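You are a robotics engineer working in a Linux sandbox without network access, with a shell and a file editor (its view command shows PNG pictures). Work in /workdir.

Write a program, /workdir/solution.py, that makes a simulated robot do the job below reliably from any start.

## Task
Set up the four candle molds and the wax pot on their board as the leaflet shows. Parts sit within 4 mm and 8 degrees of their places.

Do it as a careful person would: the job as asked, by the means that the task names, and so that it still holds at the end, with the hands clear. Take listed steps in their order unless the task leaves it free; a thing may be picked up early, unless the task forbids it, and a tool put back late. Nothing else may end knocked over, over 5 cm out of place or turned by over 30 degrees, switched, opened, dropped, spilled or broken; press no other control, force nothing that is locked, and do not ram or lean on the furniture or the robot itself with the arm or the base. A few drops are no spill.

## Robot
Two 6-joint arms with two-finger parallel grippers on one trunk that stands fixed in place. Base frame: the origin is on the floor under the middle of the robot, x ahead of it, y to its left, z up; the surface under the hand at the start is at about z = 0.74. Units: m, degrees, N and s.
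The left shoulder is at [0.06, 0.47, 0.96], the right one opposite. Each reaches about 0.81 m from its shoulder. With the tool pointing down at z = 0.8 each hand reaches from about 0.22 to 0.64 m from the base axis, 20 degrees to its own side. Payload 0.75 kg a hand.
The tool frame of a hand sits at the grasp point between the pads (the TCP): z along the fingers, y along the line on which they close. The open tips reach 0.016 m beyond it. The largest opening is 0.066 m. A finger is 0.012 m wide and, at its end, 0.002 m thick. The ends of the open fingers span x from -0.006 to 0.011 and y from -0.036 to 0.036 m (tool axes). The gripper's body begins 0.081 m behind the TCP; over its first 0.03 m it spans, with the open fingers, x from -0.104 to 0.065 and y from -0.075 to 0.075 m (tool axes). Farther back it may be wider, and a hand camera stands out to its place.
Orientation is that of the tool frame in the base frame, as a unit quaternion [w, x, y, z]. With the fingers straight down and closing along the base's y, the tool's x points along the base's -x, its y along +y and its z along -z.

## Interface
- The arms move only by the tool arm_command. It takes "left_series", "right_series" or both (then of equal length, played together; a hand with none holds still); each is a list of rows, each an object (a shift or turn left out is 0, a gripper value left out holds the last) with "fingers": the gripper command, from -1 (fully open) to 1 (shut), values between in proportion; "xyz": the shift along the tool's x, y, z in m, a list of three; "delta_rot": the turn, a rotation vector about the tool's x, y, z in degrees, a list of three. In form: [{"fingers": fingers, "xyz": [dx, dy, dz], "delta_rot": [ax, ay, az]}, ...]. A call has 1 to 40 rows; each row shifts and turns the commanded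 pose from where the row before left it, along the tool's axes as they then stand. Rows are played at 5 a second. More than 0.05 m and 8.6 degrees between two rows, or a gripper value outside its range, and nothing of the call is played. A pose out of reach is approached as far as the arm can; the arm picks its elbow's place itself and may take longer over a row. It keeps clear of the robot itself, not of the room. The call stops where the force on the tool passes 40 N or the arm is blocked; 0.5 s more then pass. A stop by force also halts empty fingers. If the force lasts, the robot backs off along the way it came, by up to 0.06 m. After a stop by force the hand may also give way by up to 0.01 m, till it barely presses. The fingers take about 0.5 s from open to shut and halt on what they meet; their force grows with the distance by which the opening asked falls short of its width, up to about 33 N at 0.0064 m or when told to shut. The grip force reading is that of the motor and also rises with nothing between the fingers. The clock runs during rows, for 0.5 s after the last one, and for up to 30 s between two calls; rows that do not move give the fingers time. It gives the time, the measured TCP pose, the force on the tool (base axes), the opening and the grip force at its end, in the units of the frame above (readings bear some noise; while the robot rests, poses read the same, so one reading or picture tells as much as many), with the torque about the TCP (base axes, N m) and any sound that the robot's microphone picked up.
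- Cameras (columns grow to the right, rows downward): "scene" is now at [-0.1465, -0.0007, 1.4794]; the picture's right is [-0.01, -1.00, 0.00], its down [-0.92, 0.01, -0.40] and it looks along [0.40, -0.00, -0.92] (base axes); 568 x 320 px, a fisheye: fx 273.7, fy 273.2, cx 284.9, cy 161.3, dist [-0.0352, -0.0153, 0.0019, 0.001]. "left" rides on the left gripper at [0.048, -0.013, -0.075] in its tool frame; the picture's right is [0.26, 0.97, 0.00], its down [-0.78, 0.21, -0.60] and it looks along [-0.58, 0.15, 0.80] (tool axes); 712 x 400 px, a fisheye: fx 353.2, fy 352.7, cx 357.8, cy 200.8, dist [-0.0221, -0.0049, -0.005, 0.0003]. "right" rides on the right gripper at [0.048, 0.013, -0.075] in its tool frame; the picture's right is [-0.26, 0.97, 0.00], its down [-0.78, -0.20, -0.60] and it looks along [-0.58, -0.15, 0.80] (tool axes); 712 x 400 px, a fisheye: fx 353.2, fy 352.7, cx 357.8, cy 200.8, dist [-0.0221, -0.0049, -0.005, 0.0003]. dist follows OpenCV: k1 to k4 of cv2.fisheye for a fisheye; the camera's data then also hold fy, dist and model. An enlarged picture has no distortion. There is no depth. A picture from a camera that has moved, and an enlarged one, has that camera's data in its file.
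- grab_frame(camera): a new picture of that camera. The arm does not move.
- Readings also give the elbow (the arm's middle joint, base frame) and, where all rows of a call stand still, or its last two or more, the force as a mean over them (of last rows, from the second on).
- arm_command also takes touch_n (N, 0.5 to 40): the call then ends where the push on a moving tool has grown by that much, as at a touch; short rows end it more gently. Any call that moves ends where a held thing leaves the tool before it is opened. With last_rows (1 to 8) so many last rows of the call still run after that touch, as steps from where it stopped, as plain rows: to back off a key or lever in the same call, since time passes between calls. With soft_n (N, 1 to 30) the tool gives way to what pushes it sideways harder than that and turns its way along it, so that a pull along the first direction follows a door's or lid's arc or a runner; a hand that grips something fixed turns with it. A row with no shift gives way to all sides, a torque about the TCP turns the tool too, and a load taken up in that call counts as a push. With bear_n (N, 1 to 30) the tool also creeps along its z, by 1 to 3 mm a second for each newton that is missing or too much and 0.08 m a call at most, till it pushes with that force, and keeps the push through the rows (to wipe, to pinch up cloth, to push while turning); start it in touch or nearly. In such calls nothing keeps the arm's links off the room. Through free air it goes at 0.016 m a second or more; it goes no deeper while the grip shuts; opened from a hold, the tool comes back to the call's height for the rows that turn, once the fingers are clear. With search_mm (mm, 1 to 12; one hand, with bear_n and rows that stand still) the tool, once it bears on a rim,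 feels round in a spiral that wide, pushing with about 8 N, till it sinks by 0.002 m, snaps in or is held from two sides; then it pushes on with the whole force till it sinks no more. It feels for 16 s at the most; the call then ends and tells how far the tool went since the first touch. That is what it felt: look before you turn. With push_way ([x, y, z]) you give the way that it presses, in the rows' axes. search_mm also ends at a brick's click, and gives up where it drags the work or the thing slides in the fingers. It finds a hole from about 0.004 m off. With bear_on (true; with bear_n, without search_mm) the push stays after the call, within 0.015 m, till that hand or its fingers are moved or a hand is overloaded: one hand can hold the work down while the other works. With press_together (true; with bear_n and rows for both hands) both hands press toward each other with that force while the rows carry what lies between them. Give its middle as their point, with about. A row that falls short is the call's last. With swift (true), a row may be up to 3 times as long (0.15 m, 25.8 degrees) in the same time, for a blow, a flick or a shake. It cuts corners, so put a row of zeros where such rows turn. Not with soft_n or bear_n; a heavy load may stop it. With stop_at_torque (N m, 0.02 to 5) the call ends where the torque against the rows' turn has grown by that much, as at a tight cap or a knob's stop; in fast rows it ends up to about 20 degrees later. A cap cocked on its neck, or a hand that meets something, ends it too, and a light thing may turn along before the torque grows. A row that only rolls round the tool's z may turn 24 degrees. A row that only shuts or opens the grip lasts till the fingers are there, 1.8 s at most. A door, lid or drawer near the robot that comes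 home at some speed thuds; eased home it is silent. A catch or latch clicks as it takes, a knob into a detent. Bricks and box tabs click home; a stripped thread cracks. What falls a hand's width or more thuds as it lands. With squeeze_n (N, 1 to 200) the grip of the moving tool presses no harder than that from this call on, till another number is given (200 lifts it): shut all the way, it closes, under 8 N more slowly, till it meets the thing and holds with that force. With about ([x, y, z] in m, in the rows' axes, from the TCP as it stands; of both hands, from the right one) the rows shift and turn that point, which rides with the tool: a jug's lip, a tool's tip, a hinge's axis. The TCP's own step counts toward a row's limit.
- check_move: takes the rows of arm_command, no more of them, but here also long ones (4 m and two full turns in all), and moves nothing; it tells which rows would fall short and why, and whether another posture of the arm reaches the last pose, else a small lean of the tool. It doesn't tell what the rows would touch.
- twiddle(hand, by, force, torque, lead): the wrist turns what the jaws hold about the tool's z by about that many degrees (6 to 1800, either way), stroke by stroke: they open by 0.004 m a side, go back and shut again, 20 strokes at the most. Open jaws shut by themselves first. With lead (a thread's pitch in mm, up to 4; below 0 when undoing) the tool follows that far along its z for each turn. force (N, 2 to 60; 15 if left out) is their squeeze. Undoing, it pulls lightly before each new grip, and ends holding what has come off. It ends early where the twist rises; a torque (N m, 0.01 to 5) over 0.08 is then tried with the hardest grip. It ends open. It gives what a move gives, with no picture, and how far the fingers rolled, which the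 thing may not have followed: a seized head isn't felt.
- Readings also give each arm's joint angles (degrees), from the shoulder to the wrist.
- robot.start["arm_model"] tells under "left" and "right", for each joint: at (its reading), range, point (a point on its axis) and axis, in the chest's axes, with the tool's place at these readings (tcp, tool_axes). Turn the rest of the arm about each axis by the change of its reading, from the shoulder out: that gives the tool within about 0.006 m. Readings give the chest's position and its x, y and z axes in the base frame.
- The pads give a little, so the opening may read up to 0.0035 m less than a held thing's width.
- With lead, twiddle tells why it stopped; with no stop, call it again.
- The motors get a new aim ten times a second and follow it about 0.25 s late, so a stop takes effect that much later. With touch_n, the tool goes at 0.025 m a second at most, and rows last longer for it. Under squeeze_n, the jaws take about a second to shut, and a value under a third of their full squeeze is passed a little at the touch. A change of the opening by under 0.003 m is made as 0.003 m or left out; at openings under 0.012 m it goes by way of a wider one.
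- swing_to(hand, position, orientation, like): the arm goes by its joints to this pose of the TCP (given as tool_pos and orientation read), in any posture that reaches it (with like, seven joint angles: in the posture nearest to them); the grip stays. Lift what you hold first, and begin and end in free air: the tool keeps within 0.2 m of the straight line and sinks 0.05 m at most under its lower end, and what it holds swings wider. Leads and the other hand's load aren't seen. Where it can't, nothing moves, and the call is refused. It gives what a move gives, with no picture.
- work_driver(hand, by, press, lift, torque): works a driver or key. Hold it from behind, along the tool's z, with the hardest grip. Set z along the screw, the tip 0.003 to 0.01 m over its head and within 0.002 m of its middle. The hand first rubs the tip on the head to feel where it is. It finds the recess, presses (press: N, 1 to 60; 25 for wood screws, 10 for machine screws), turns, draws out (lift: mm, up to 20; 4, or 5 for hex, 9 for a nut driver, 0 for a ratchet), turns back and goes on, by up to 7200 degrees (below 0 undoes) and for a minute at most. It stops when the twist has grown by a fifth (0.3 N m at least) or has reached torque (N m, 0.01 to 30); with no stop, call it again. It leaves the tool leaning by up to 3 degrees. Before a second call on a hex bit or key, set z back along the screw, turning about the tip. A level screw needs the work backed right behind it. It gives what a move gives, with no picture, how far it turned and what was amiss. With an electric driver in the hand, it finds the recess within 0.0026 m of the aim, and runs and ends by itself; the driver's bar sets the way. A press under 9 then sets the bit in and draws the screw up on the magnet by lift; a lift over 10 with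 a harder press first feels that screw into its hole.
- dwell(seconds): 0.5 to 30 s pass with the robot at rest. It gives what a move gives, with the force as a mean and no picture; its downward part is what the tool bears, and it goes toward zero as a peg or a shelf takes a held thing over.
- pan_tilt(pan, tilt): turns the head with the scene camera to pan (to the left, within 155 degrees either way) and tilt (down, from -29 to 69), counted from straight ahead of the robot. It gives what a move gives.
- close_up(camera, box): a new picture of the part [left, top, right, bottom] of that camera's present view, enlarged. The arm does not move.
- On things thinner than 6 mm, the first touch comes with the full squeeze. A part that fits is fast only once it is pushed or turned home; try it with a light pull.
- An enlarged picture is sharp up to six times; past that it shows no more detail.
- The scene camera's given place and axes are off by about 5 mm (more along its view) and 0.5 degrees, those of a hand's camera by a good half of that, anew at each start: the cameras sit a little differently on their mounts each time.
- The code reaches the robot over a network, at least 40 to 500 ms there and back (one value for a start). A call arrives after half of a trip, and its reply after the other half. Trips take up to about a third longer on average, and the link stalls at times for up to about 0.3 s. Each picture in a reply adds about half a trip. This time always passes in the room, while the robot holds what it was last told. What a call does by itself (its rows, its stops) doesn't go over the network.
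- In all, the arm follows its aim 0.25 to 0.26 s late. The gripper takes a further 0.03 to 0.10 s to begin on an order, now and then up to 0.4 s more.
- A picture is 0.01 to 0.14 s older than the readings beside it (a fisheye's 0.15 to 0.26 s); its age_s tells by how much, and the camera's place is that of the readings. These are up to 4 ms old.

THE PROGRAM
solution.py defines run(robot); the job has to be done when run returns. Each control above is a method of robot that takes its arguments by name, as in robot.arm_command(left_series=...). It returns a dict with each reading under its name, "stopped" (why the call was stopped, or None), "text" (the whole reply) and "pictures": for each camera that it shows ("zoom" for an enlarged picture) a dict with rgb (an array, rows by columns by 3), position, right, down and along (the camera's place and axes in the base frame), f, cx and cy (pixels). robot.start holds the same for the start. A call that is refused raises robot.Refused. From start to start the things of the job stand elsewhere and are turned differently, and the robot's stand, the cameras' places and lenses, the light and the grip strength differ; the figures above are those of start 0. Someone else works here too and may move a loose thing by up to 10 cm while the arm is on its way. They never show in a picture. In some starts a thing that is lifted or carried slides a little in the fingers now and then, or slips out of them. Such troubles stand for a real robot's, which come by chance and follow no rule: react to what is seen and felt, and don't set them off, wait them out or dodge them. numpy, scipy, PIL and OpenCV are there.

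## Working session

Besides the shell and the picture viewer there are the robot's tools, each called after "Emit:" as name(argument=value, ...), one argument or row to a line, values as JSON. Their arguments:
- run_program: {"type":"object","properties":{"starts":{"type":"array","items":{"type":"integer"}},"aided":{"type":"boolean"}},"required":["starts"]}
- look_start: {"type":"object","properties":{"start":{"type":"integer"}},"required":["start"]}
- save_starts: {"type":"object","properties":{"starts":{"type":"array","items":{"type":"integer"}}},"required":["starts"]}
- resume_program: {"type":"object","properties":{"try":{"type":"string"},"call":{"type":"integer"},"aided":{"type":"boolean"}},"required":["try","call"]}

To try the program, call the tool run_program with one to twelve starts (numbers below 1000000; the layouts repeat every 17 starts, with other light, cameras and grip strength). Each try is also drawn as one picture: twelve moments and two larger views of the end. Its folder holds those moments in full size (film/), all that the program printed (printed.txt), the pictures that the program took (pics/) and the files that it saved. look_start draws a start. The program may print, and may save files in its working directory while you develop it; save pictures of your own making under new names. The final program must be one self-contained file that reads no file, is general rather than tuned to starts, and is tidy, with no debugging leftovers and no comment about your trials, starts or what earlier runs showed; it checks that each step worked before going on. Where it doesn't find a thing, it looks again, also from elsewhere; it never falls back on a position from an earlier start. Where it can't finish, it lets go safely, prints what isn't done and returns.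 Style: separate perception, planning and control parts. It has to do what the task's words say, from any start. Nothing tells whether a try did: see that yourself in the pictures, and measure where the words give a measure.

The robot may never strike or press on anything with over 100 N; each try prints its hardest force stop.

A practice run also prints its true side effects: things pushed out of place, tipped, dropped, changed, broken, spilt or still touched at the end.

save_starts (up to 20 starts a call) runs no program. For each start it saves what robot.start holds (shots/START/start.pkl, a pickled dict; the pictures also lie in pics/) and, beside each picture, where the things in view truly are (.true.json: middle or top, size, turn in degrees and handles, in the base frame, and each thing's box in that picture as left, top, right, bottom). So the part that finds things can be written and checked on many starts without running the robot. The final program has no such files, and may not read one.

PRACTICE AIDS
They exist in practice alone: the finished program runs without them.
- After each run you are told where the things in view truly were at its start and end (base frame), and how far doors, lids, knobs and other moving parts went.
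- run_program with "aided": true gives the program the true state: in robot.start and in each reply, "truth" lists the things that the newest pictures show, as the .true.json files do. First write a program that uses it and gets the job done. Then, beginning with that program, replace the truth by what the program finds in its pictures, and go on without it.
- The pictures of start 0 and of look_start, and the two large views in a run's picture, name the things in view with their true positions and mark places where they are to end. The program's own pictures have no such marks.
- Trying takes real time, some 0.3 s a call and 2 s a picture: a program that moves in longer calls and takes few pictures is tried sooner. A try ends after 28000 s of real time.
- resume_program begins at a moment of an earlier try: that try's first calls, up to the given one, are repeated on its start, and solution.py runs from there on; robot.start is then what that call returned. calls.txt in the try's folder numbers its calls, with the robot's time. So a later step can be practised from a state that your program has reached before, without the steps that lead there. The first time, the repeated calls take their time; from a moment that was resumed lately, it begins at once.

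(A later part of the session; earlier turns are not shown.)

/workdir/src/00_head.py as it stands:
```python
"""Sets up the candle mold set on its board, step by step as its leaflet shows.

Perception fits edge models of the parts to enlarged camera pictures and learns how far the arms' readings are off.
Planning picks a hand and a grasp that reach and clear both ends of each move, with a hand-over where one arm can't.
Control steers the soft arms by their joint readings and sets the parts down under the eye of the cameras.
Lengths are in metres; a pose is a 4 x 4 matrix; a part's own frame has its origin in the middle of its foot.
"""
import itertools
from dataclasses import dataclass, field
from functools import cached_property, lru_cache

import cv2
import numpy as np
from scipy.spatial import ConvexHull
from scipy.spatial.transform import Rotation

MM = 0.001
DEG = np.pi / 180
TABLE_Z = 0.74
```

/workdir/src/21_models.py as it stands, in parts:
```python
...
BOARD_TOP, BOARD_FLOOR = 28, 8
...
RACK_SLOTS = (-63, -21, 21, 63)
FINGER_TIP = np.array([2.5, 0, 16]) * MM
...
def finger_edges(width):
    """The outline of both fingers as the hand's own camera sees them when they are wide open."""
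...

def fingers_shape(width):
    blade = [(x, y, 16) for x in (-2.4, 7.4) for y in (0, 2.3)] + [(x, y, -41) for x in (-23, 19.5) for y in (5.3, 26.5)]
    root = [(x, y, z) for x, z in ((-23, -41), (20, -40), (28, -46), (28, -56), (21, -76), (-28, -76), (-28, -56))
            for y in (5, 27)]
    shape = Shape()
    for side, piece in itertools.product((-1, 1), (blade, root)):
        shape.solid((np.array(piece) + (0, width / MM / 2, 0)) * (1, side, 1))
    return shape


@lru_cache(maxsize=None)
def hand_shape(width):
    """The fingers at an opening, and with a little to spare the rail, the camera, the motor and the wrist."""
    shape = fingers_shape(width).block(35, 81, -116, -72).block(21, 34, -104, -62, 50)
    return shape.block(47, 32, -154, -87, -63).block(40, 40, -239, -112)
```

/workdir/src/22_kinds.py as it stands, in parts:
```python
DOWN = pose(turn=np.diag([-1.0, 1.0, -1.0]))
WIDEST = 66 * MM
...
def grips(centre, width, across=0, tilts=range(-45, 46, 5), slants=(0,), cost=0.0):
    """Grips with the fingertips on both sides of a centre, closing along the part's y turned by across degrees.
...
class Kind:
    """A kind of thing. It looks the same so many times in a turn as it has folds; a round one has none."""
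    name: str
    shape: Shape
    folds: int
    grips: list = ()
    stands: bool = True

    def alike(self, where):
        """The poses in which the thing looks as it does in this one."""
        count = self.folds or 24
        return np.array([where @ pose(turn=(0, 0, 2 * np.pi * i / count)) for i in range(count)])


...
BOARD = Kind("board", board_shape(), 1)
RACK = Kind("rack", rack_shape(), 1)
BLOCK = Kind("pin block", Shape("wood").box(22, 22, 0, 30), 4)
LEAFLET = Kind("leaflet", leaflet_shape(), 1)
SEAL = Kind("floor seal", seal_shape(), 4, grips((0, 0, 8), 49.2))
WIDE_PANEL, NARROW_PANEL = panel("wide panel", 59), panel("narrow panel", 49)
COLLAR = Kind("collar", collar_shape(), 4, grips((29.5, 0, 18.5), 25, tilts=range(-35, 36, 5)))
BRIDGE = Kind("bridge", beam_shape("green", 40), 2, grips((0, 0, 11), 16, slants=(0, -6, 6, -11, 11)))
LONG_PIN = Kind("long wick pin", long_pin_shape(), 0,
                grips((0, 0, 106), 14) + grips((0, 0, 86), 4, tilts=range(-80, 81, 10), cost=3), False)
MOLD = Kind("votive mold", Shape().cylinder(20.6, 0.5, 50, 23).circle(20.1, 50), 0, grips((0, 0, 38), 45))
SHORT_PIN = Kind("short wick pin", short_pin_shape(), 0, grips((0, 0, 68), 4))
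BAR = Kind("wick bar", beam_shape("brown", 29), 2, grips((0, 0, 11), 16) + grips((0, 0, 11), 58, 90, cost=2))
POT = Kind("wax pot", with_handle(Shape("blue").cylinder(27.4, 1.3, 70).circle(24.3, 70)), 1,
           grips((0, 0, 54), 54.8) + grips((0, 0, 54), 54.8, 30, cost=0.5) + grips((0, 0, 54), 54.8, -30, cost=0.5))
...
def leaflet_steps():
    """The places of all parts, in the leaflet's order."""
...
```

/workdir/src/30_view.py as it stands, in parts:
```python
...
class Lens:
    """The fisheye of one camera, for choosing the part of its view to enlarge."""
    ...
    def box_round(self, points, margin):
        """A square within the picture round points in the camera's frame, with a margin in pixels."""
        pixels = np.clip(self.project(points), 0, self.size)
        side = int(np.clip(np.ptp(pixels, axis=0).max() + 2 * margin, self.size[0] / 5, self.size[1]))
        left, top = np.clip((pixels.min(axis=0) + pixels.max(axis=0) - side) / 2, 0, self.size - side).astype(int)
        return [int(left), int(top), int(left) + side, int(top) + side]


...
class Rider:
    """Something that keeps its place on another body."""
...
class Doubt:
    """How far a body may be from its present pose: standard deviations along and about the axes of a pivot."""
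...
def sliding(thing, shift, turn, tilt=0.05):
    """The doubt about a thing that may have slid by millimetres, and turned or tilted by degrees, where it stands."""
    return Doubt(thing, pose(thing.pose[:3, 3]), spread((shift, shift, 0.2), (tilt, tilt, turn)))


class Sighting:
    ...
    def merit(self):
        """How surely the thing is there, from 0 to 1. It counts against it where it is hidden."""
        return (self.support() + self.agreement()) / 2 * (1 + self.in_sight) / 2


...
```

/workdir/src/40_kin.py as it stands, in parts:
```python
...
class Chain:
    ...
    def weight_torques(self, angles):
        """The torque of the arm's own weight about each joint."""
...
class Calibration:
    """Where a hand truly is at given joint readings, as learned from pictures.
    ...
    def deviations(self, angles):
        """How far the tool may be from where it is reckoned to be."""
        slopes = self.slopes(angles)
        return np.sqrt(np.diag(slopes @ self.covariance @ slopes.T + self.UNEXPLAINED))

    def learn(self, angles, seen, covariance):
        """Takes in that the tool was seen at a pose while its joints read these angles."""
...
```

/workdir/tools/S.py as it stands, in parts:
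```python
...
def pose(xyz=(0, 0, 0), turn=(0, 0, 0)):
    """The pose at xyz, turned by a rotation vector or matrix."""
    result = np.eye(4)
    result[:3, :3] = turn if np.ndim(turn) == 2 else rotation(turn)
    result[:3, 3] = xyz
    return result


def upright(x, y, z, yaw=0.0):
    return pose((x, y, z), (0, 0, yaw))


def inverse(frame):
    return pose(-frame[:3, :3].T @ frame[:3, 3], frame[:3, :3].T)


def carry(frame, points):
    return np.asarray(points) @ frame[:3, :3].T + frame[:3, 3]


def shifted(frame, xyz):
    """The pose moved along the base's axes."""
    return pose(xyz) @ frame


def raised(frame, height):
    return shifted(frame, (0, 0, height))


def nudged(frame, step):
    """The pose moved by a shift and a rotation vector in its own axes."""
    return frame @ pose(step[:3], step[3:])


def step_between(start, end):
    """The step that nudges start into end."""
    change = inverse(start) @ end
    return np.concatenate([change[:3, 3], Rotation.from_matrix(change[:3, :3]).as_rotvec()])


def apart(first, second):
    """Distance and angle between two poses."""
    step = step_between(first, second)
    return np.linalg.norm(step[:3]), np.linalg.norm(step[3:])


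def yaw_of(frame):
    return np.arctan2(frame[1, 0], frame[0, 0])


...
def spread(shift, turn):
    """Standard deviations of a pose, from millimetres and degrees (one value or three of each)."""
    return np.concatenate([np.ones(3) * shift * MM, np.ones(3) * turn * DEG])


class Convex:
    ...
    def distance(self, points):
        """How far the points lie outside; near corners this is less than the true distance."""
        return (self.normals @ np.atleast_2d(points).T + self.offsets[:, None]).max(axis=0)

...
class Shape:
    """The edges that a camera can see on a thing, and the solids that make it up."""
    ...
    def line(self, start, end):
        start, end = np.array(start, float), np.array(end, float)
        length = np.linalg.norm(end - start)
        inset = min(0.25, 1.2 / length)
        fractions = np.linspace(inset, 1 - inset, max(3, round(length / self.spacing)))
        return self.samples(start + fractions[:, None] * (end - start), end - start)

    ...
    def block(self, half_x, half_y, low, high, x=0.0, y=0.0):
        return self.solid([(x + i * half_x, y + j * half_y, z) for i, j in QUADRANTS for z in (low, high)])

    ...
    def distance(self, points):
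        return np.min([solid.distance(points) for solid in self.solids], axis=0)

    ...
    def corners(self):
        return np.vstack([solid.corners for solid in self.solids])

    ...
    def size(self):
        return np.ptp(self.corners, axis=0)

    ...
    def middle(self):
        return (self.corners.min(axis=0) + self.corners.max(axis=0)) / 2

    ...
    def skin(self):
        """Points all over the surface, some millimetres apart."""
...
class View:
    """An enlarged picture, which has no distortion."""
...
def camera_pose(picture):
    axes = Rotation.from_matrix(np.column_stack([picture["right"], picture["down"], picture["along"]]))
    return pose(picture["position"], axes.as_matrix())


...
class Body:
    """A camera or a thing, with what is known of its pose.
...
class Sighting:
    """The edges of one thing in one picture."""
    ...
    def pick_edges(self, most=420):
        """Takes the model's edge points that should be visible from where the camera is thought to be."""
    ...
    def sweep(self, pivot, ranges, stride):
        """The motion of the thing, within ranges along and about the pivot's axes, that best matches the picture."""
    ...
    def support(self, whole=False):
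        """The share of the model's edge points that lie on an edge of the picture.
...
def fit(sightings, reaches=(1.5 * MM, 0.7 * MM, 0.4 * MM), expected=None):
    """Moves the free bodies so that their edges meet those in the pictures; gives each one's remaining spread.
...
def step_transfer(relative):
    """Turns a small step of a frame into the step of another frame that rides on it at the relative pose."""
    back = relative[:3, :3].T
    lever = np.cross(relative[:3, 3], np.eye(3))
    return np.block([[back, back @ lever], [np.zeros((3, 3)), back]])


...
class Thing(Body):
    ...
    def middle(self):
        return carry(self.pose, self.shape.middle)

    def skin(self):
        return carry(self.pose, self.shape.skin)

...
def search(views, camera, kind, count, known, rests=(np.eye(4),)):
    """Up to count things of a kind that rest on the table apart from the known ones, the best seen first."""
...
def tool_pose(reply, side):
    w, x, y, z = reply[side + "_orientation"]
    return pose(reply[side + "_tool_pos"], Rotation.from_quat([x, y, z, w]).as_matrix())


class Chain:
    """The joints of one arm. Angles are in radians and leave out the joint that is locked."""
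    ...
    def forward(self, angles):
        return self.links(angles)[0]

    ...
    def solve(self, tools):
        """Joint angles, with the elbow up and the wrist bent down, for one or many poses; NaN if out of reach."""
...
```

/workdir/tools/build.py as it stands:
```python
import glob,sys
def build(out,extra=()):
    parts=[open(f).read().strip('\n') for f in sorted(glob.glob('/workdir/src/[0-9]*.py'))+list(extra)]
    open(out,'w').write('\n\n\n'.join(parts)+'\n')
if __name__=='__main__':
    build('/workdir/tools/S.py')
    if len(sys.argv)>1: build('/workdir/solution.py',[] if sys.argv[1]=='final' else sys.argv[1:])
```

```bash
cd /workdir; cat > src/32_eyes.py <<'E'
# ======================================================================================================================
# Perception: keeping track of the scene
# ======================================================================================================================

INVENTORY = {RACK: 1, BLOCK: 1, POT: 1, SEAL: 1, COLLAR: 1, BRIDGE: 1, SHORT_PIN: 3, BAR: 3, MOLD: 3}
STRIPS = ((0.16, 0.66), (-0.28, 0.32), (-0.64, -0.14))


class Trouble(Exception):
    """A step didn't work."""


class Scene:
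    """What is known of the things on the table."""

    def __init__(self):
        self.board, self.others, self.placed = None, [], {}

    def things(self):
        return [self.board, *self.placed.values(), *self.others]

    def loose(self, kind):
        return [thing for thing in self.others if thing.kind is kind]

    def seat(self, place):
        return self.board.pose @ place.seat

    def cloud(self, without=None):
        return np.vstack([thing.skin() for thing in self.things() if thing is not without])


class Eyes:
    """Takes pictures and brings the scene and the arms' calibrations up to date with them."""

    def __init__(self, link, scene):
        self.link, self.scene, self.head = link, scene, None
        self.lenses = {name: Lens(picture) for name, picture in link.readings["pictures"].items()}

    def view(self, name, camera, points, margin):
        box = self.lenses[name].box_round(carry(inverse(camera.pose), points), margin)
        return View(self.link.call("close_up", camera=name, box=box)["pictures"]["zoom"])

    def survey(self):
        """Finds, from the head, the board and everything that isn't in its place yet."""
        if self.head is None:
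            self.link.call("pan_tilt", pan=0, tilt=50)
            self.head = Body(camera_pose(self.link.call("grab_frame", camera="scene")["pictures"]["scene"]))
        views = [self.view("scene", self.head, np.array(list(itertools.product((0.24, 0.78), ys, (0.74, 0.8)))), 0)
                 for ys in STRIPS]
        self.find_board(views)
        scene = self.scene
        scene.others = [self.find_leaflet(views[1])]
        for kind, count in INVENTORY.items():
            count -= sum(part.kind is kind for part in scene.placed.values())
            found = search(views, self.head, kind, count, scene.things()) if count else {}
            scene.others += [thing for thing, merit in found.items() if merit > 0.3]
            if kind is RACK or kind is BLOCK:
                scene.others += self.find_in_holder(views, scene.others[-1])

    def find_board(self, views):
        scene = self.scene
        board = next(iter(search(views[1:2], self.head, BOARD, 1, [])))
        doubts = {board: sliding(board, 20, 5)}
        if scene.board is None:
            doubts[self.head] = Doubt(self.head, self.head.pose, spread((4, 4, 7), 0.5))
        fit([Sighting(view, self.head, board) for view in views], doubts, (4 * MM, 2 * MM, 1 * MM))
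        if scene.board is None:
            scene.board = board

    def find_leaflet(self, view):
        leaflet = Thing(LEAFLET, upright(0.76, 0, TABLE_Z))
        sighting = Sighting(view, self.head, leaflet)
        leaflet.pose = sighting.sweep(leaflet.pose, spread((160, 250, 0), (0, 0, 30)), 10 * MM) @ leaflet.pose
        fit([sighting], {leaflet: sliding(leaflet, 20, 5)}, (10 * MM, 5 * MM, 3 * MM))
        return leaflet

    def find_in_holder(self, views, holder):
        """The panels that stand in the rack, or the long pin in its block."""
        slots, kinds = (RACK_SLOTS, (WIDE_PANEL, NARROW_PANEL)) if holder.kind is RACK else ((0,), (LONG_PIN,))
        found = []
        for y in slots:
            merits = {}
            for kind in kinds:
                part = Thing(kind, holder.pose @ pose((0, y * MM, 4 * MM)))
                sightings = [Sighting(view, self.head, part, [holder, *found]) for view in views]
                fit(sightings, {part: sliding(part, 2, 1, 1)}, (3 * MM, 2 * MM, 1 * MM))
                merits[part] = max(sighting.merit() for sighting in sightings)
            print(holder.kind.name, y, [round(merit, 2) for merit in merits.values()])
            found.append(max(merits, key=merits.get))
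        return found

    def find_mount(self, arm):
        """Measures where the hand's camera sits, from how it sees the open fingers."""
        camera, fingers = Body(arm.mount), Body(np.eye(4), finger_edges(WIDEST))
        sighting = Sighting(self.view(arm.side, camera, fingers.shape.points[::8] * (1, 0.5, 1), 200), camera, fingers)
        doubts = {camera: Doubt(camera, camera.pose, spread(3, 0.3))}
        camera.pose = inverse(sighting.sweep(np.eye(4), spread(9, 0), 1 * MM)) @ camera.pose
        fit([sighting], doubts, (1 * MM, 0.5 * MM, 0.3 * MM))
        if sighting.support() < 0.8:
            raise Trouble(f"the {arm.side} camera doesn't see its fingers")
        arm.mount = camera.pose

    def hand_view(self, arm, points, margin):
        """The hand's camera, its picture of the points, and all that may hide something in it."""
        camera, tool = Body(arm.tool() @ arm.mount), inverse(arm.mount)
        blockers = [thing for thing in self.scene.things() if thing is not arm.load]
        blockers.append(Rider(camera, tool, fingers_shape(round(arm.width(), 3))))
        return camera, self.view(arm.side, camera, points, margin), blockers

    def calibrate(self, arm):
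        """Learns from a look at the board how far the arm's readings are off; tells whether the board was seen."""
        board = self.scene.board
        camera, view, blockers = self.hand_view(arm, carry(board.pose, board.shape.points[::20]), 200)
        sighting = Sighting(view, camera, board, blockers)
        doubt = arm.calibration.deviations(arm.angles())
        turn = np.clip(3 * np.linalg.norm(doubt[3:]) / DEG, 2.5, 9)
        for about_camera, ranges, stride in ((True, spread(0, turn), 3 * MM), (False, spread((9, 9, 12), (2, 2, 1)), 3 * MM),
                                             (False, spread((3, 3, 4), 0.7), 1 * MM)):
            pivot = camera.pose if about_camera else pose(carry(board.pose, sighting.points.mean(axis=0)))
            camera.pose = inverse(sighting.sweep(pivot, ranges, stride)) @ camera.pose
            sighting.pick_edges()
        covariance = fit([sighting], {camera: Doubt(camera, camera.pose, spread(15, 4))},
                         (3 * MM, 2 * MM, 1.2 * MM, 0.7 * MM, 0.4 * MM))[camera]
        seen = sighting.support() > 0.7
        if seen:
            to_tool = step_transfer(inverse(arm.mount))
            arm.calibration.learn(arm.angles(), camera.pose @ inverse(arm.mount), to_tool @ covariance @ to_tool.T)
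        return seen

    def find_part(self, arm, part, tilt):
        """Finds a part near its known pose, from the hand that is to take it."""
        camera, view, blockers = self.hand_view(arm, part.corners(), 60)
        sighting = Sighting(view, camera, part, blockers)
        doubts = {camera: Doubt(camera, arm.tool(), spread(1.5, 0.3)), part: sliding(part, 8, 8, tilt)}
        turn = 9 if part.kind.folds else 0
        for ranges, stride in ((spread((14, 14, 4), (0, 0, turn)), 2 * MM), (spread((2, 2, 3), (0, 0, turn / 3)), 0.7 * MM)):
            part.pose = sighting.sweep(pose(part.pose[:3, 3]), ranges, stride) @ part.pose
            sighting.pick_edges()
        fit([sighting], doubts)
        if sighting.support() < 0.4:
            raise Trouble(f"the {part.kind.name} isn't where it was")
        arm.correct(camera.pose @ inverse(arm.mount))

    def find_load(self, arm, camera, view, blockers):
        """Finds how the part sits in the fingers."""
        load, tips = arm.load, arm.tool() @ pose(FINGER_TIP)
        sighting = Sighting(view, camera, load, blockers[-1:])
        doubts = {load: Doubt(load, tips, spread((2, 0.4, 2), (1.5, 4, 1.5)))}
        for ranges, stride in ((spread((4, 0, 6), (3, 9, 0)), 1.5 * MM), (spread((1.5, 0.6, 1.5), (1.5, 2, 2)), 0.6 * MM)):
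            load.pose = sighting.sweep(tips, ranges, stride) @ load.pose
            sighting.pick_edges()
        fit([sighting], doubts, (1 * MM, 0.6 * MM, 0.35 * MM))
        if sighting.support() < 0.35:
            raise Trouble(f"the {load.kind.name} isn't in the hand")
        arm.hold = inverse(arm.tool()) @ load.pose

    def check_load(self, arm):
        self.find_load(arm, *self.hand_view(arm, arm.load.corners(), 50))

    def watch(self, arm, spot, parts):
        """Finds where the hand and its load are beside the board, and how some parts stand on it, round a spot."""
        points = np.vstack([spot + np.array(list(itertools.product((-0.05, 0.05), (-0.05, 0.05), (0,)))),
                            *(part.corners() for part in [*parts, arm.load] if part)])
        camera, view, blockers = self.hand_view(arm, points, 25)
        if arm.load:
            self.find_load(arm, camera, view, blockers)
            blockers.append(Rider(camera, inverse(arm.mount) @ arm.hold, arm.load.shape))
        sightings = [Sighting(view, camera, thing, blockers) for thing in (self.scene.board, *parts)]
        doubts = {camera: Doubt(camera, arm.tool(), spread(1.5, 0.25)), **{part: sliding(part, 1, 2, 1) for part in parts}}
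        camera.pose = inverse(sightings[0].sweep(pose(spot), spread((4, 4, 3), (0, 0, 0.5)), 0.8 * MM)) @ camera.pose
        fit(sightings, doubts, (1.2 * MM, 0.7 * MM, 0.4 * MM))
        if sightings[0].support() < 0.4:
            raise Trouble("the board isn't where it was")
        arm.correct(camera.pose @ inverse(arm.mount))
        return [sighting.support() for sighting in sightings[1:]]
E
cat > src/50_plan.py <<'E'
# ======================================================================================================================
# Planning
# ======================================================================================================================

STAND_OFF = 40 * MM
HOVER = 14 * MM
LIFT = 35 * MM


def backed(tool, distance):
    return tool @ pose((0, 0, -distance))


def posture_cost(angles):
    """How awkward postures are; infinite where they are out of reach or too near a limit."""
    _, lift, elbow, roll, bend, spin = np.moveaxis(angles / DEG, -1, 0)
    allowed = ((np.abs(lift) < 67) & (elbow > 21) & (elbow < 160) & (np.abs(roll) < 130) & (bend > 25) & (bend < 120)
               & (np.abs(spin) < 165))
    strains = ((45 - elbow) / 12, (elbow - 130) / 15, (bend - 100) / 10, (50 - bend) / 12, np.abs(roll) / 60,
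               (np.abs(spin) - 110) / 35)
    return np.where(allowed, sum(np.maximum(strain, 0) ** 2 for strain in strains), np.inf)


def clearance(tool, width, cloud):
    """How far a hand stays from the points of a cloud; below zero if it would touch them or the table."""
    hand = hand_shape(round(width, 3))
    if carry(tool, hand.corners)[:, 2].min() < TABLE_Z:
        return -1.0
    points = carry(inverse(tool), cloud)
    points = points[(np.abs(points - (-0.02, 0, -0.11)) < (0.13, 0.12, 0.17)).all(axis=1)]
    return hand.distance(points).min(initial=0.04)


def blind_cost(kind, grip):
    """How badly the hand's camera sees the foot of a part that is held so."""
    x, _, z = inverse(grip.tool)[:3, 3] - (0.048, 0, -0.075)
    angle = np.arctan2(-x, z) / DEG
    return (max(0, 10 - angle) / 4) ** 2 + (max(0, angle - 24) / 6) ** 2 * (kind.shape.size[2] > 0.06)


@dataclass(eq=False)
class Stance:
    """An arm that holds a part at a pose with a grip."""
    arm: "Arm"
    grip: Grip
    where: np.ndarray
    cost: float

    def tool(self):
        return self.where @ self.grip.tool


@dataclass(eq=False)
class Plan:
    """How a part is taken and put down; with a meeting, which stances pass it from hand to hand in between."""
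    take: Stance
    put: Stance
    meeting: tuple = ()
    arrives: bool = True


class Stances:
    """The ways in which an arm can hold a part at a pose, or one that looks alike, and lift it by some height."""

    def __init__(self, arm, kind, where, lift, cloud, extras=0.0):
        self.arm, self.kind, self.cloud, self.poses, self.lift, self.best = arm, kind, cloud, kind.alike(where), lift, {}
        tools = self.poses[None] @ np.array([grip.tool for grip in kind.grips])[:, None]
        costs = [posture_cost(arm.calibration.solve(at)) for at in (tools, raised(tools, lift), backed(tools, STAND_OFF))]
        leans = np.arccos(np.clip(-tools[..., 2, 2], -1, 1))
        self.costs = np.mean(costs, axis=0) + (leans / (25 * DEG)) ** 2 + np.reshape(extras, (-1, 1))
        self.bounds = self.costs.min(axis=1)

    def with_grip(self, index):
        """The best stance with one of the kind's grips that keeps the hand clear of other things."""
        if index not in self.best:
            grip = self.kind.grips[index]
            best = Stance(self.arm, grip, None, np.inf)
            for i in np.argsort(self.costs[index]):
                if self.costs[index, i] >= best.cost:
                    break
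                tool = self.poses[i] @ grip.tool
                gap = min(clearance(tool, grip.opening, self.cloud),
                          clearance(backed(tool, STAND_OFF), grip.opening, self.cloud) - 6 * MM)
                cost = self.costs[index, i] + (max(0, 12 * MM - gap) / (4 * MM)) ** 2
                if gap > 1.5 * MM and cost < best.cost:
                    best = Stance(self.arm, grip, self.poses[i], cost)
            self.best[index] = best
        return self.best[index]

    def all(self):
        return sorted((stance for stance in map(self.with_grip, range(len(self.bounds))) if stance.cost < np.inf),
                      key=lambda stance: stance.cost + stance.grip.cost)


def same_grip(takes, puts):
    """The cheapest cost and pair of stances of one arm that share a grip."""
    best = np.inf, None, None
    bounds = takes.bounds + puts.bounds + [grip.cost for grip in takes.kind.grips]
    for index in np.argsort(bounds):
        if bounds[index] >= best[0]:
            break
        take, put = takes.with_grip(index), puts.with_grip(index)
        best = min(best, (take.cost + put.cost + take.grip.cost, take, put), key=lambda option: option[0])
    return best


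class Planner:
    def __init__(self, scene, arms):
        self.scene, self.arms = scene, arms

    def part_for(self, place, places):
        """Of the loose parts of a kind, the one that stands as far left among them as the place among the open ones."""
        parts = sorted(self.scene.loose(place.kind), key=lambda part: part.pose[1, 3])
        if not parts:
            raise Trouble(f"no {place.kind.name} is to be seen")
        others = [other for other in places if other.kind is place.kind and other not in self.scene.placed]
        rank = sum(self.scene.seat(other)[1, 3] < self.scene.seat(place)[1, 3] - 0.01 for other in others)
        return parts[min(rank, len(parts) - 1)]

    def plan(self, part, place):
        kind, cloud = part.kind, self.scene.cloud(without=part)
        blind = [blind_cost(kind, grip) for grip in kind.grips]
        takes = [Stances(arm, kind, part.pose, LIFT, cloud) for arm in self.arms]
        puts = [Stances(arm, kind, self.scene.seat(place), max(place.gates) + HOVER, cloud, blind) for arm in self.arms]
        cost, take, put = min(map(same_grip, takes, puts), key=lambda option: option[0])
        options = [(cost, Plan(take, put))]
        if cost > 14:
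            options.append(self.by_table(part, takes, puts, cloud) if kind.stands else self.by_air(kind, takes, puts))
        cost, plan = min(options, key=lambda option: option[0])
        if cost == np.inf:
            raise Trouble(f"no hand can bring the {kind.name} to its place")
        return plan

    def by_table(self, part, takes, puts, cloud):
        """The cost of moving a part by way of a free spot on the table, and the plan for getting it there."""
        kind, best = part.kind, (np.inf, None)
        standing = np.array([thing.pose[:2, 3] for thing in self.scene.things()] + self.scene.vacated)
        table = ConvexHull(standing).equations
        spots = np.array(list(itertools.product(np.arange(0.26, 0.7, 0.015), np.arange(-0.2, 0.21, 0.015))))
        spots = spots[(spots @ table[:, :2].T + table[:, 2] < 0).all(axis=1)]
        room = KDTree(cloud[:, :2]).query(spots)[0] - np.linalg.norm(kind.shape.corners[:, :2], axis=1).max()
        awkward = sum(np.linalg.norm(spots - arm.chain.shoulder[:2], axis=1) ** 2 for arm in self.arms)
        awkward = np.where(room > 8 * MM, awkward + 3 * np.maximum(0, 0.03 - room), np.inf)
        for _ in range(6):
            if awkward.min(initial=np.inf) == np.inf:
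                break
            spot = spots[awkward.argmin()]
            awkward[np.linalg.norm(spots - spot, axis=1) < 0.05] = np.inf
            for yaw in np.arange(0, 360 / kind.folds, 30) * DEG if kind.folds else (0,):
                there = [Stances(arm, kind, upright(*spot, TABLE_Z, yaw), LIFT, cloud) for arm in self.arms]
                cost, take, put = min(map(same_grip, takes, there), key=lambda option: option[0])
                cost += 6 + min(same_grip(*pair)[0] for pair in zip(there, puts)) if cost < best[0] else np.inf
                if cost < best[0]:
                    best = cost, Plan(take, put, arrives=False)
        return best

    def by_air(self, kind, takes, puts):
        """The cost and plan of passing a part from one hand to the other."""
        pairs = [(take.cost + take.grip.cost + put.cost + put.grip.cost + 10, take, put)
                 for first, second in zip(takes, puts[::-1]) for take, put in itertools.product(first.all(), second.all())]
        best = np.inf, None
        for cost, take, put in sorted(pairs, key=lambda pair: pair[0]):
            if cost >= best[0]:
                break
            for turn in kind.alike(np.eye(4))[::1 if kind.folds else 4]:
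                if hands_apart(take.grip, put.grip, turn):
                    extra, where = meeting_pose(take, put, turn)
                    if cost + extra < best[0]:
                        meeting = Stance(take.arm, take.grip, where, 0), Stance(put.arm, put.grip, where @ turn, 0)
                        best = cost + extra, Plan(take, put, meeting)
        return best

    def route(self, arm, goal, others=()):
        """The sections of a path in joint angles to the goal's, as low as it can be while it clears all things."""
        start = arm.angles()
        cloud = np.vstack([self.scene.cloud(without=arm.load), *others])
        lowest = min(arm.tool(angles)[2, 3] for angles in (start, goal))
        best = -np.inf, None
        for level in lowest + np.arange(0, 0.3, 0.03):
            up, down = climb(arm, start, level), climb(arm, goal, level)
            across = np.linspace(up[-1], down[-1], int(np.abs(down[-1] - up[-1]).max() / (2 * DEG)) + 2)
            gap = np.inf
            for angles in across:
                gap = min(gap, loaded_clearance(arm, angles, cloud))
                if gap <= best[0]:
                    break
            if gap > best[0]:
                best = gap, (up[1:], across[1:], down[-2::-1])
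            if gap > 22 * MM:
                break
        return best[1]

    def calibration_posture(self, arm, tried):
        """A posture for seeing the board from well above it, about which the arm's calibration knows least."""
        board, cloud, options = self.scene.board, self.scene.cloud(), []
        for along, yaw, tilt, roll, height in itertools.product((-0.14, 0, 0.12), range(-135, 136, 45), (-25, 0, 25),
                                                                (-20, 0, 20), (0.17, 0.22)):
            tool = pose(turn=(0, 0, yaw * DEG)) @ DOWN @ pose(turn=(roll * DEG, tilt * DEG, 0))
            sight = tool[:3, :3] @ (-0.3, 0, 0.95)
            eye = carry(board.pose, (along, 0, BOARD_TOP * MM)) + sight * height / sight[2]
            tool[:3, 3] = eye - tool[:3, :3] @ arm.mount[:3, 3]
            angles = arm.calibration.solve(tool)
            if posture_cost(angles) < 3 and all(np.abs(angles - other).max() > 10 * DEG for other in tried):
                doubt = np.linalg.norm(arm.calibration.deviations(angles) / spread(1, 0.3))
                options.append((doubt if tried else -abs(tilt) - abs(roll) - abs(yaw) / 3 + 1000 * height, angles))
        for _, angles in sorted(options, key=lambda option: -option[0]):
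            if clearance(raised(arm.tool(angles), -20 * MM), WIDEST, cloud) > 30 * MM:
                return angles
        raise Trouble(f"the {arm.side} hand can't get a view of the board")


def hands_apart(giving, taking, turn):
    """Whether two hands have room on a part, the taker's grip being turned about the part's axis."""
    relative = inverse(giving.tool) @ turn @ taking.tool
    giver, taker = hand_shape(round(giving.opening, 3)), hand_shape(round(taking.opening, 3))
    return (relative[2, 2] < np.cos(45 * DEG) and giver.distance(carry(relative, taker.skin)).min() > 7 * MM
            and taker.distance(carry(inverse(relative), giver.skin)).min() > 7 * MM)


MEETING_POSES = np.array([pose((x, y, z), (0, 0, yaw * DEG)) @ pose(turn=(0, tilt * DEG, 0)) for x, y, z, yaw, tilt in
                          itertools.product((0.33, 0.4), (-0.08, 0, 0.08), (0.9,), range(0, 360, 20), (-20, 0, 20))])


def meeting_pose(take, put, turn):
    """The cost and pose of a part in the air at which both arms hold it most easily, each from its own side."""
    costs, sides = 0, 0
    for arm, grip in ((take.arm, take.grip.tool), (put.arm, turn @ put.grip.tool)):
        tools = MEETING_POSES @ grip
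        costs = costs + sum(posture_cost(arm.calibration.solve(at)) for at in (tools, backed(tools, 2 * STAND_OFF))) / 2
        sides = sides + backed(tools, arm.chain.hand)[:, 1, 3] * np.sign(arm.chain.shoulder[1])
    costs = np.where(sides > 0.15, costs, np.inf) + (1 - MEETING_POSES[:, 2, 2]) * 10
    return costs.min(), MEETING_POSES[costs.argmin()]


def climb(arm, angles, level):
    """Joint angles on the way up to a height of the tool: straight up as far as the arm reaches, then by its shoulder."""
    tool, path = arm.tool(angles), [angles]
    rise = max(0.0, level - tool[2, 3])
    for height in np.linspace(0, rise, int(np.ceil(rise / 0.02 - 1e-6)) + 1)[1:]:
        straight = arm.angles_for(raised(tool, height))
        if posture_cost(straight) == np.inf:
            swing = (level - arm.tool(path[-1])[2, 3]) / np.linalg.norm(tool[:2, 3] - arm.chain.shoulder[:2])
            return np.array(path + [path[-1] - (0, swing, 0, 0, 0, 0)])
        path.append(straight)
    return np.array(path)


def loaded_clearance(arm, angles, cloud):
    """How far the hand and its load stay from the points of a cloud and from the table."""
    tool = arm.tool(angles)
    gap = min(clearance(tool, max(arm.width(), arm.opening), cloud), tool[2, 3] - TABLE_Z - 0.02)
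    if arm.load:
        load = Thing(arm.load.kind, tool @ arm.hold)
        near = cloud[(np.abs(cloud - load.middle()) < 0.1).all(axis=1)]
        gap = min(gap, load.distance(near).min(initial=1), load.corners()[:, 2].min() - TABLE_Z)
    return gap
E
cat > src/60_control.py <<'E'
# ======================================================================================================================
# Control
# ======================================================================================================================


class Link:
    """The robot, with its newest readings."""

    def __init__(self, robot):
        self.robot, self.readings, self.Refused = robot, dict(robot.start), robot.Refused

    def call(self, name, **arguments):
        reply = getattr(self.robot, name)(**arguments)
        self.readings.update(reply)
        return reply


class Arm:
    """Moves a soft arm to given joint readings by aiming past its sag and friction, and works its fingers."""
    SOFTNESS = np.array([0.13, 0.132, 0.15, 0.6, 0.5, 0.5]) * DEG       # per newton metre
    FRICTION = np.array([0.1, 0.1, 0.1, 0.18, 0.18, 0.2]) * DEG
    LOADED_FRICTION = np.array([0, 0.1, 0.085, 0.1, 0.1, 0]) * DEG      # per newton metre
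    SLIGHTEST = np.array([0.015, 0.02, 0.03, 0.05, 0.05, 0.1]) * DEG

    def __init__(self, link, side):
        self.link, self.side, self.chain = link, side, Chain(link.readings, side)
        self.mount = inverse(tool_pose(link.readings, side)) @ camera_pose(link.readings["pictures"][side])
        self.calibration, self.correction = Calibration(self.chain), np.eye(4)
        self.aim, self.trims, self.opening = None, np.zeros((3, 6)), WIDEST
        self.load = self.hold = None

    def angles(self):
        return self.chain.solve(tool_pose(self.link.readings, self.side))

    def width(self):
        return max(0.0, self.link.readings[self.side + "_width"])

    def tool(self, angles=None):
        """Where the tool truly is, now or at some joint readings."""
        return self.correction @ self.calibration.forward(self.angles() if angles is None else angles)

    def angles_for(self, tool):
        return self.calibration.solve(inverse(self.correction) @ tool)

    def correct(self, tool):
        """Takes in where a picture shows the tool to be; this holds for postures near the present one."""
        self.correction = tool @ inverse(self.calibration.forward(self.angles()))
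        self.carry_load()

    def carry_load(self):
        if self.load:
            self.load.pose = self.tool() @ self.hold

    def aim_for(self, angles, heading):
        """The pose to command so that the joints come to these angles, each moving up, down or not at all."""
        torques, heading = self.chain.weight_torques(angles), heading.astype(int)
        lead = heading * (self.FRICTION + self.LOADED_FRICTION * np.abs(torques)) + self.trims[heading, range(6)]
        return self.chain.forward(angles - self.SOFTNESS * torques + lead)

    def command(self, rows):
        for first in range(0, len(rows), 40):
            reply = self.link.call("arm_command", **{self.side + "_series": rows[first:first + 40]})
            self.carry_load()
            if reply["stopped"]:
                self.aim = None
                raise Trouble(f"the {self.side} arm was stopped: {reply['stopped']}")

    def play(self, aims):
        """Commands the poses one after another. Rows are steps, so the aim is first set to a known pose if need be."""
        if self.aim is None:
            self.aim = self.aim_for(self.angles(), np.zeros(6))
            x, y, z, w = Rotation.from_matrix(self.aim[:3, :3]).as_quat().tolist()
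            self.link.call("swing_to", hand=self.side, position=self.aim[:3, 3].tolist(), orientation=[w, x, y, z],
                           like=self.link.readings[self.side + "_joint angles"])
        rows = []
        for aim in aims:
            for left in range(int(max(np.divide(apart(self.aim, aim), (0.049, 8.5 * DEG)))) + 1, 0, -1):
                step = step_between(self.aim, aim) / left
                rows.append({"xyz": step[:3].tolist(), "delta_rot": (step[3:] / DEG).tolist()})
                self.aim = nudged(self.aim, step)
        self.command(rows)

    def eased(self, knots, pace):
        """Joint angles for the rows of a move through the knots that starts and ends gently."""
        tools = [self.chain.forward(angles) for angles in knots]
        lengths = np.cumsum([0] + [max(*np.divide(apart(*pair), (0.034, 7 * DEG)), 1e-6) for pair in zip(tools, tools[1:])])
        times = np.linspace(0, 1, int(1.5 * lengths[-1] / pace) + 2)[1:]
        return np.transpose([np.interp(times ** 2 * (3 - 2 * times) * lengths[-1], lengths, joint) for joint in knots.T])

    def follow(self, sections, pace=1.0, free=True):
        """Moves through sections of joint angles. In free air it learns from how far each joint ends off."""
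        path = [self.angles()]
        for section in sections:
            if len(section):
                path.extend(self.eased(np.vstack([path[-1], section]), pace))
        headings, reached = np.zeros((len(path), 6)), path[0]
        for i, angles in enumerate(path[1:], 1):
            moves = np.abs(angles - reached) > self.SLIGHTEST
            headings[i], reached = np.where(moves, np.sign(angles - reached), headings[i - 1]), np.where(moves, angles, reached)
        aims = [self.aim_for(angles, heading) for angles, heading in zip(path[1:], headings[1:])]
        self.play(aims + aims[-1:] * 2 + [self.aim_for(path[-1], np.zeros(6))])
        if free:
            moved = np.flatnonzero(headings[-1])
            self.trims[headings[-1, moved].astype(int), moved] += 0.5 * np.clip(path[-1] - self.angles(), -0.3 * DEG, 0.3 * DEG)[moved]

    def move(self, tool, pace=0.5, free=True):
        """Moves the tool on a straight line."""
        start = self.tool()
        step = step_between(start, tool)
        shares = np.linspace(0, 1, int(np.linalg.norm(step[:3]) / 0.01) + 2)[1:]
        path = np.array([self.angles_for(nudged(start, step * share)) for share in shares])
        if not (np.isfinite(path).all() and (path > self.chain.low).all() and (path < self.chain.high).all()):
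            raise Trouble(f"the {self.side} arm doesn't reach there")
        self.follow([path], pace, free)

    def miss(self, tool, point):
        """How far the hand is from a pose, mainly by the level distance at a point of the tool's frame."""
        now = self.tool()
        return np.linalg.norm(np.r_[(carry(now, point) - carry(tool, point)) * (1, 1, 0.4), 0.02 * apart(now, tool)[1]])

    def settle(self, tool, point, tolerance):
        for _ in range(6):
            if self.miss(tool, point) > tolerance:
                self.move(tool)

    def set_fingers(self, opening):
        if opening != self.opening:
            self.opening = opening
            self.command([{"fingers": 1 - 2 * opening / WIDEST}])
E
cat > src/70_job.py <<'E'
# ======================================================================================================================
# The job
# ======================================================================================================================

PARKED = np.array([-21, -18.5, 115.5, 0, 83, -21]) * DEG


class Job:
    def __init__(self, robot):
        self.link, self.scene, self.places = Link(robot), Scene(), leaflet_steps()
        self.arms = [Arm(self.link, side) for side in ("left", "right")]
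        self.eyes, self.planner = Eyes(self.link, self.scene), Planner(self.scene, self.arms)

    def run(self):
        for arm in self.arms:
            arm.follow([np.linspace(arm.angles(), PARKED, 30)[1:]])
            self.eyes.find_mount(arm)
        self.eyes.survey()
        self.scene.vacated = [thing.pose[:2, 3] for thing in self.scene.things()]
        for arm in self.arms[::-1]:
            self.calibrate(arm)
        for place in self.places:
            self.fill(place)
        for arm in self.arms:
            self.park(arm)

    def travel(self, arm, angles, others=()):
        arm.follow(self.planner.route(arm, angles, others), 0.6 if arm.load else 1.0)

    def park(self, arm):
        if np.abs(arm.angles() - PARKED).max() > 5 * DEG:
            self.travel(arm, PARKED)

    def go(self, arm, tool, others=()):
        """Brings a hand to a pose over the top of everything, with the other hand out of the way unless it is given."""
        for other in self.arms:
            if other is not arm and not others:
                self.park(other)
        arm.correction = np.eye(4)
        angles = arm.angles_for(tool)
        if not np.isfinite(angles).all():
            raise Trouble(f"the {arm.side} arm doesn't reach there")
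        self.travel(arm, angles, others)

    def calibrate(self, arm):
        tried = []
        while len(arm.calibration.samples) < 5:
            if len(tried) == 10:
                raise Trouble(f"the {arm.side} camera doesn't find the board")
            tried.append(self.planner.calibration_posture(arm, tried))
            self.go(arm, arm.tool(tried[-1]))
            self.eyes.calibrate(arm)

    def fill(self, place):
        while place not in self.scene.placed:
            part = self.planner.part_for(place, self.places)
            plan = self.planner.plan(part, place)
            self.take(plan.take, part)
            if plan.meeting:
                self.hand_over(*plan.meeting)
            if plan.arrives:
                self.insert(plan.put, place)
            else:
                self.set_aside(plan.put)

    def close_on(self, arm, grip, part):
        """Goes in from the stand-off and shuts the fingers on the part."""
        tool = part.pose @ grip.tool
        arm.settle(backed(tool, STAND_OFF / 2), FINGER_TIP, 1.2 * MM)
        arm.move(tool, 0.3)
        arm.settle(tool, FINGER_TIP, 0.8 * MM)
        arm.set_fingers(0.0)
        if not -4.5 * MM < arm.width() - grip.width < 2.5 * MM:
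            raise Trouble(f"the fingers missed the {part.kind.name}")
        hold = inverse(arm.tool()) @ part.pose
        arm.load, arm.hold = part, shifted(hold, (0, -(hold @ grip.tool)[1, 3], 0))

    def take(self, stance, part):
        arm, part.pose = stance.arm, stance.where
        arm.set_fingers(stance.grip.opening)
        self.go(arm, backed(stance.tool(), STAND_OFF))
        self.eyes.find_part(arm, part, 0.05 if part.kind.stands else 1.5)
        self.close_on(arm, stance.grip, part)
        arm.move(raised(arm.tool(), LIFT), 0.25, free=False)
        self.eyes.check_load(arm)

    def let_go(self, arm, grip):
        arm.load = None
        arm.set_fingers(grip.opening)
        arm.move(backed(arm.tool(), STAND_OFF), 0.4)

    def hand_over(self, giving, taking):
        giver, taker, part = giving.arm, taking.arm, giving.arm.load
        self.go(giver, giving.where @ inverse(giver.hold))
        self.eyes.check_load(giver)
        part.pose = part.pose @ inverse(giving.where) @ taking.where
        giver.hold = inverse(giver.tool()) @ part.pose
        taker.set_fingers(taking.grip.opening)
        self.go(taker, backed(part.pose @ taking.grip.tool, STAND_OFF),
                [carry(giver.tool(), hand_shape(round(giving.grip.opening, 3)).skin)])
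        self.eyes.find_part(taker, part, 1.5)
        self.close_on(taker, taking.grip, part)
        self.let_go(giver, giving.grip)
        giver.move(backed(giver.tool(), STAND_OFF))
        self.travel(giver, PARKED, [carry(taker.tool(), hand_shape(round(taking.grip.opening, 3)).skin)])
        self.eyes.check_load(taker)

    def set_aside(self, stance):
        arm = stance.arm
        self.go(arm, raised(stance.where, HOVER) @ inverse(arm.hold))
        self.eyes.check_load(arm)
        self.lower(arm, raised(stance.where, -3 * MM), 3 * MM)
        arm.load.pose = upright(*arm.load.pose[:2, 3], TABLE_Z, yaw_of(arm.load.pose))
        self.let_go(arm, stance.grip)

    def lower(self, arm, goal, stride):
        """Lowers the load to a pose in strides; tells whether it got there, or met something on the way."""
        top = arm.load.pose[2, 3] - goal[2, 3]
        for height in np.linspace(top, 0, int(max(top, 0) / stride) + 2)[1:]:
            arm.move(raised(goal, height) @ inverse(arm.hold), 0.2, free=False)
            if arm.load.pose[2, 3] - goal[2, 3] > height + 2 * MM:
                return False
        return True

    def aim_at(self, place, seat, guides):
        """The seat, moved sideways as far as the guiding parts are off their own places."""
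        offsets = [np.zeros(3)] * (not guides)
        for guide in guides:
            top = (0, 0, guide.kind.shape.size[2])
            offsets.append(carry(self.scene.placed[guide].pose, top) - carry(self.scene.seat(guide), top))
        return shifted(seat, np.mean(offsets, axis=0) * (1, 1, 0))

    def insert(self, stance, place):
        arm, seat, part = stance.arm, stance.where, stance.arm.load
        gates = sorted(place.gates, reverse=True)
        self.go(arm, raised(seat, gates[0] + HOVER) @ inverse(arm.hold))
        for gate, below in zip(gates, gates[1:] + [None]):
            guides = [self.scene.placed[guide] for guide in place.gates[gate]]
            for attempt in range(4):
                for _ in range(3):
                    self.eyes.watch(arm, raised(seat, gate)[:3, 3], guides)
                    goal = self.aim_at(place, seat, place.gates[gate])
                    tool, foot = raised(goal, gate + 3 * MM) @ inverse(arm.hold), arm.hold[:3, 3]
                    near = arm.miss(tool, foot) < 2 * MM
                    arm.settle(tool, foot, 0.35 * MM if near else 1.2 * MM)
                    if near:
                        break
                if self.lower(arm, raised(goal, max(0, gate - 4 * MM)), 8 * MM):
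                    break
                arm.move(raised(arm.tool(), 5 * MM), free=False)
            else:
                raise Trouble(f"the {part.kind.name} doesn't go in")
            self.lower(arm, raised(goal if below else seat, below + 3 * MM if below else -1.5 * MM), 12 * MM)
        self.eyes.watch(arm, seat[:3, 3], [])
        self.let_go(arm, stance.grip)
        self.eyes.watch(arm, seat[:3, 3], [part])
        self.scene.others.remove(part)
        self.scene.placed[place] = part


def run(robot):
    Job(robot).run()
E
python3 - <<'E'
s=open('/workdir/src/00_head.py').read()
s=s.replace("import ConvexHull","import ConvexHull, KDTree").replace("import dataclass, field","import dataclass")
open('/workdir/src/00_head.py','w').write(s)
s=open('/workdir/src/21_models.py').read()
s=s.replace("def fingers_shape(width):","@lru_cache(maxsize=None)\ndef fingers_shape(width):")
s=s.replace("    shape = fingers_shape(width).block(35","    shape = Shape()\n    shape.solids += fingers_shape(width).solids\n    shape.block(35")
open('/workdir/src/21_models.py','w').write(s)
s=open('/workdir/src/22_kinds.py').read()
s=s.replace('''    stands: bool = True

''','''    stands: bool = True

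    def __post_init__(self):
        self.grips = [grip for grip in self.grips if
                      hand_shape(round(grip.opening, 3)).distance(carry(inverse(grip.tool), self.shape.skin)).min() > 2 * MM]

''')
open('/workdir/src/22_kinds.py','w').write(s)
E
cd tools; python3 build.py; time python3 -c "
from S import *
for k in (SEAL,WIDE_PANEL,NARROW_PANEL,COLLAR,BRIDGE,LONG_PIN,MOLD,SHORT_PIN,BAR,POT,BOARD,LEAFLET,RACK): print(k.name,len(k.grips),len(k.shape.skin))
print(len(hand_shape(0.02).skin))
"
```

```text
floor seal 38 838
wide panel 106 273
narrow panel 106 231
collar 24 1256
bridge 190 333
long wick pin 72 44
votive mold 38 1285
short wick pin 38 233
wick bar 76 568
wax pot 114 1426
board 0 1102
leaflet 0 3521
rack 0 534
1606
real	0m1.549s
user	0m1.334s
sys	0m0.196s
```

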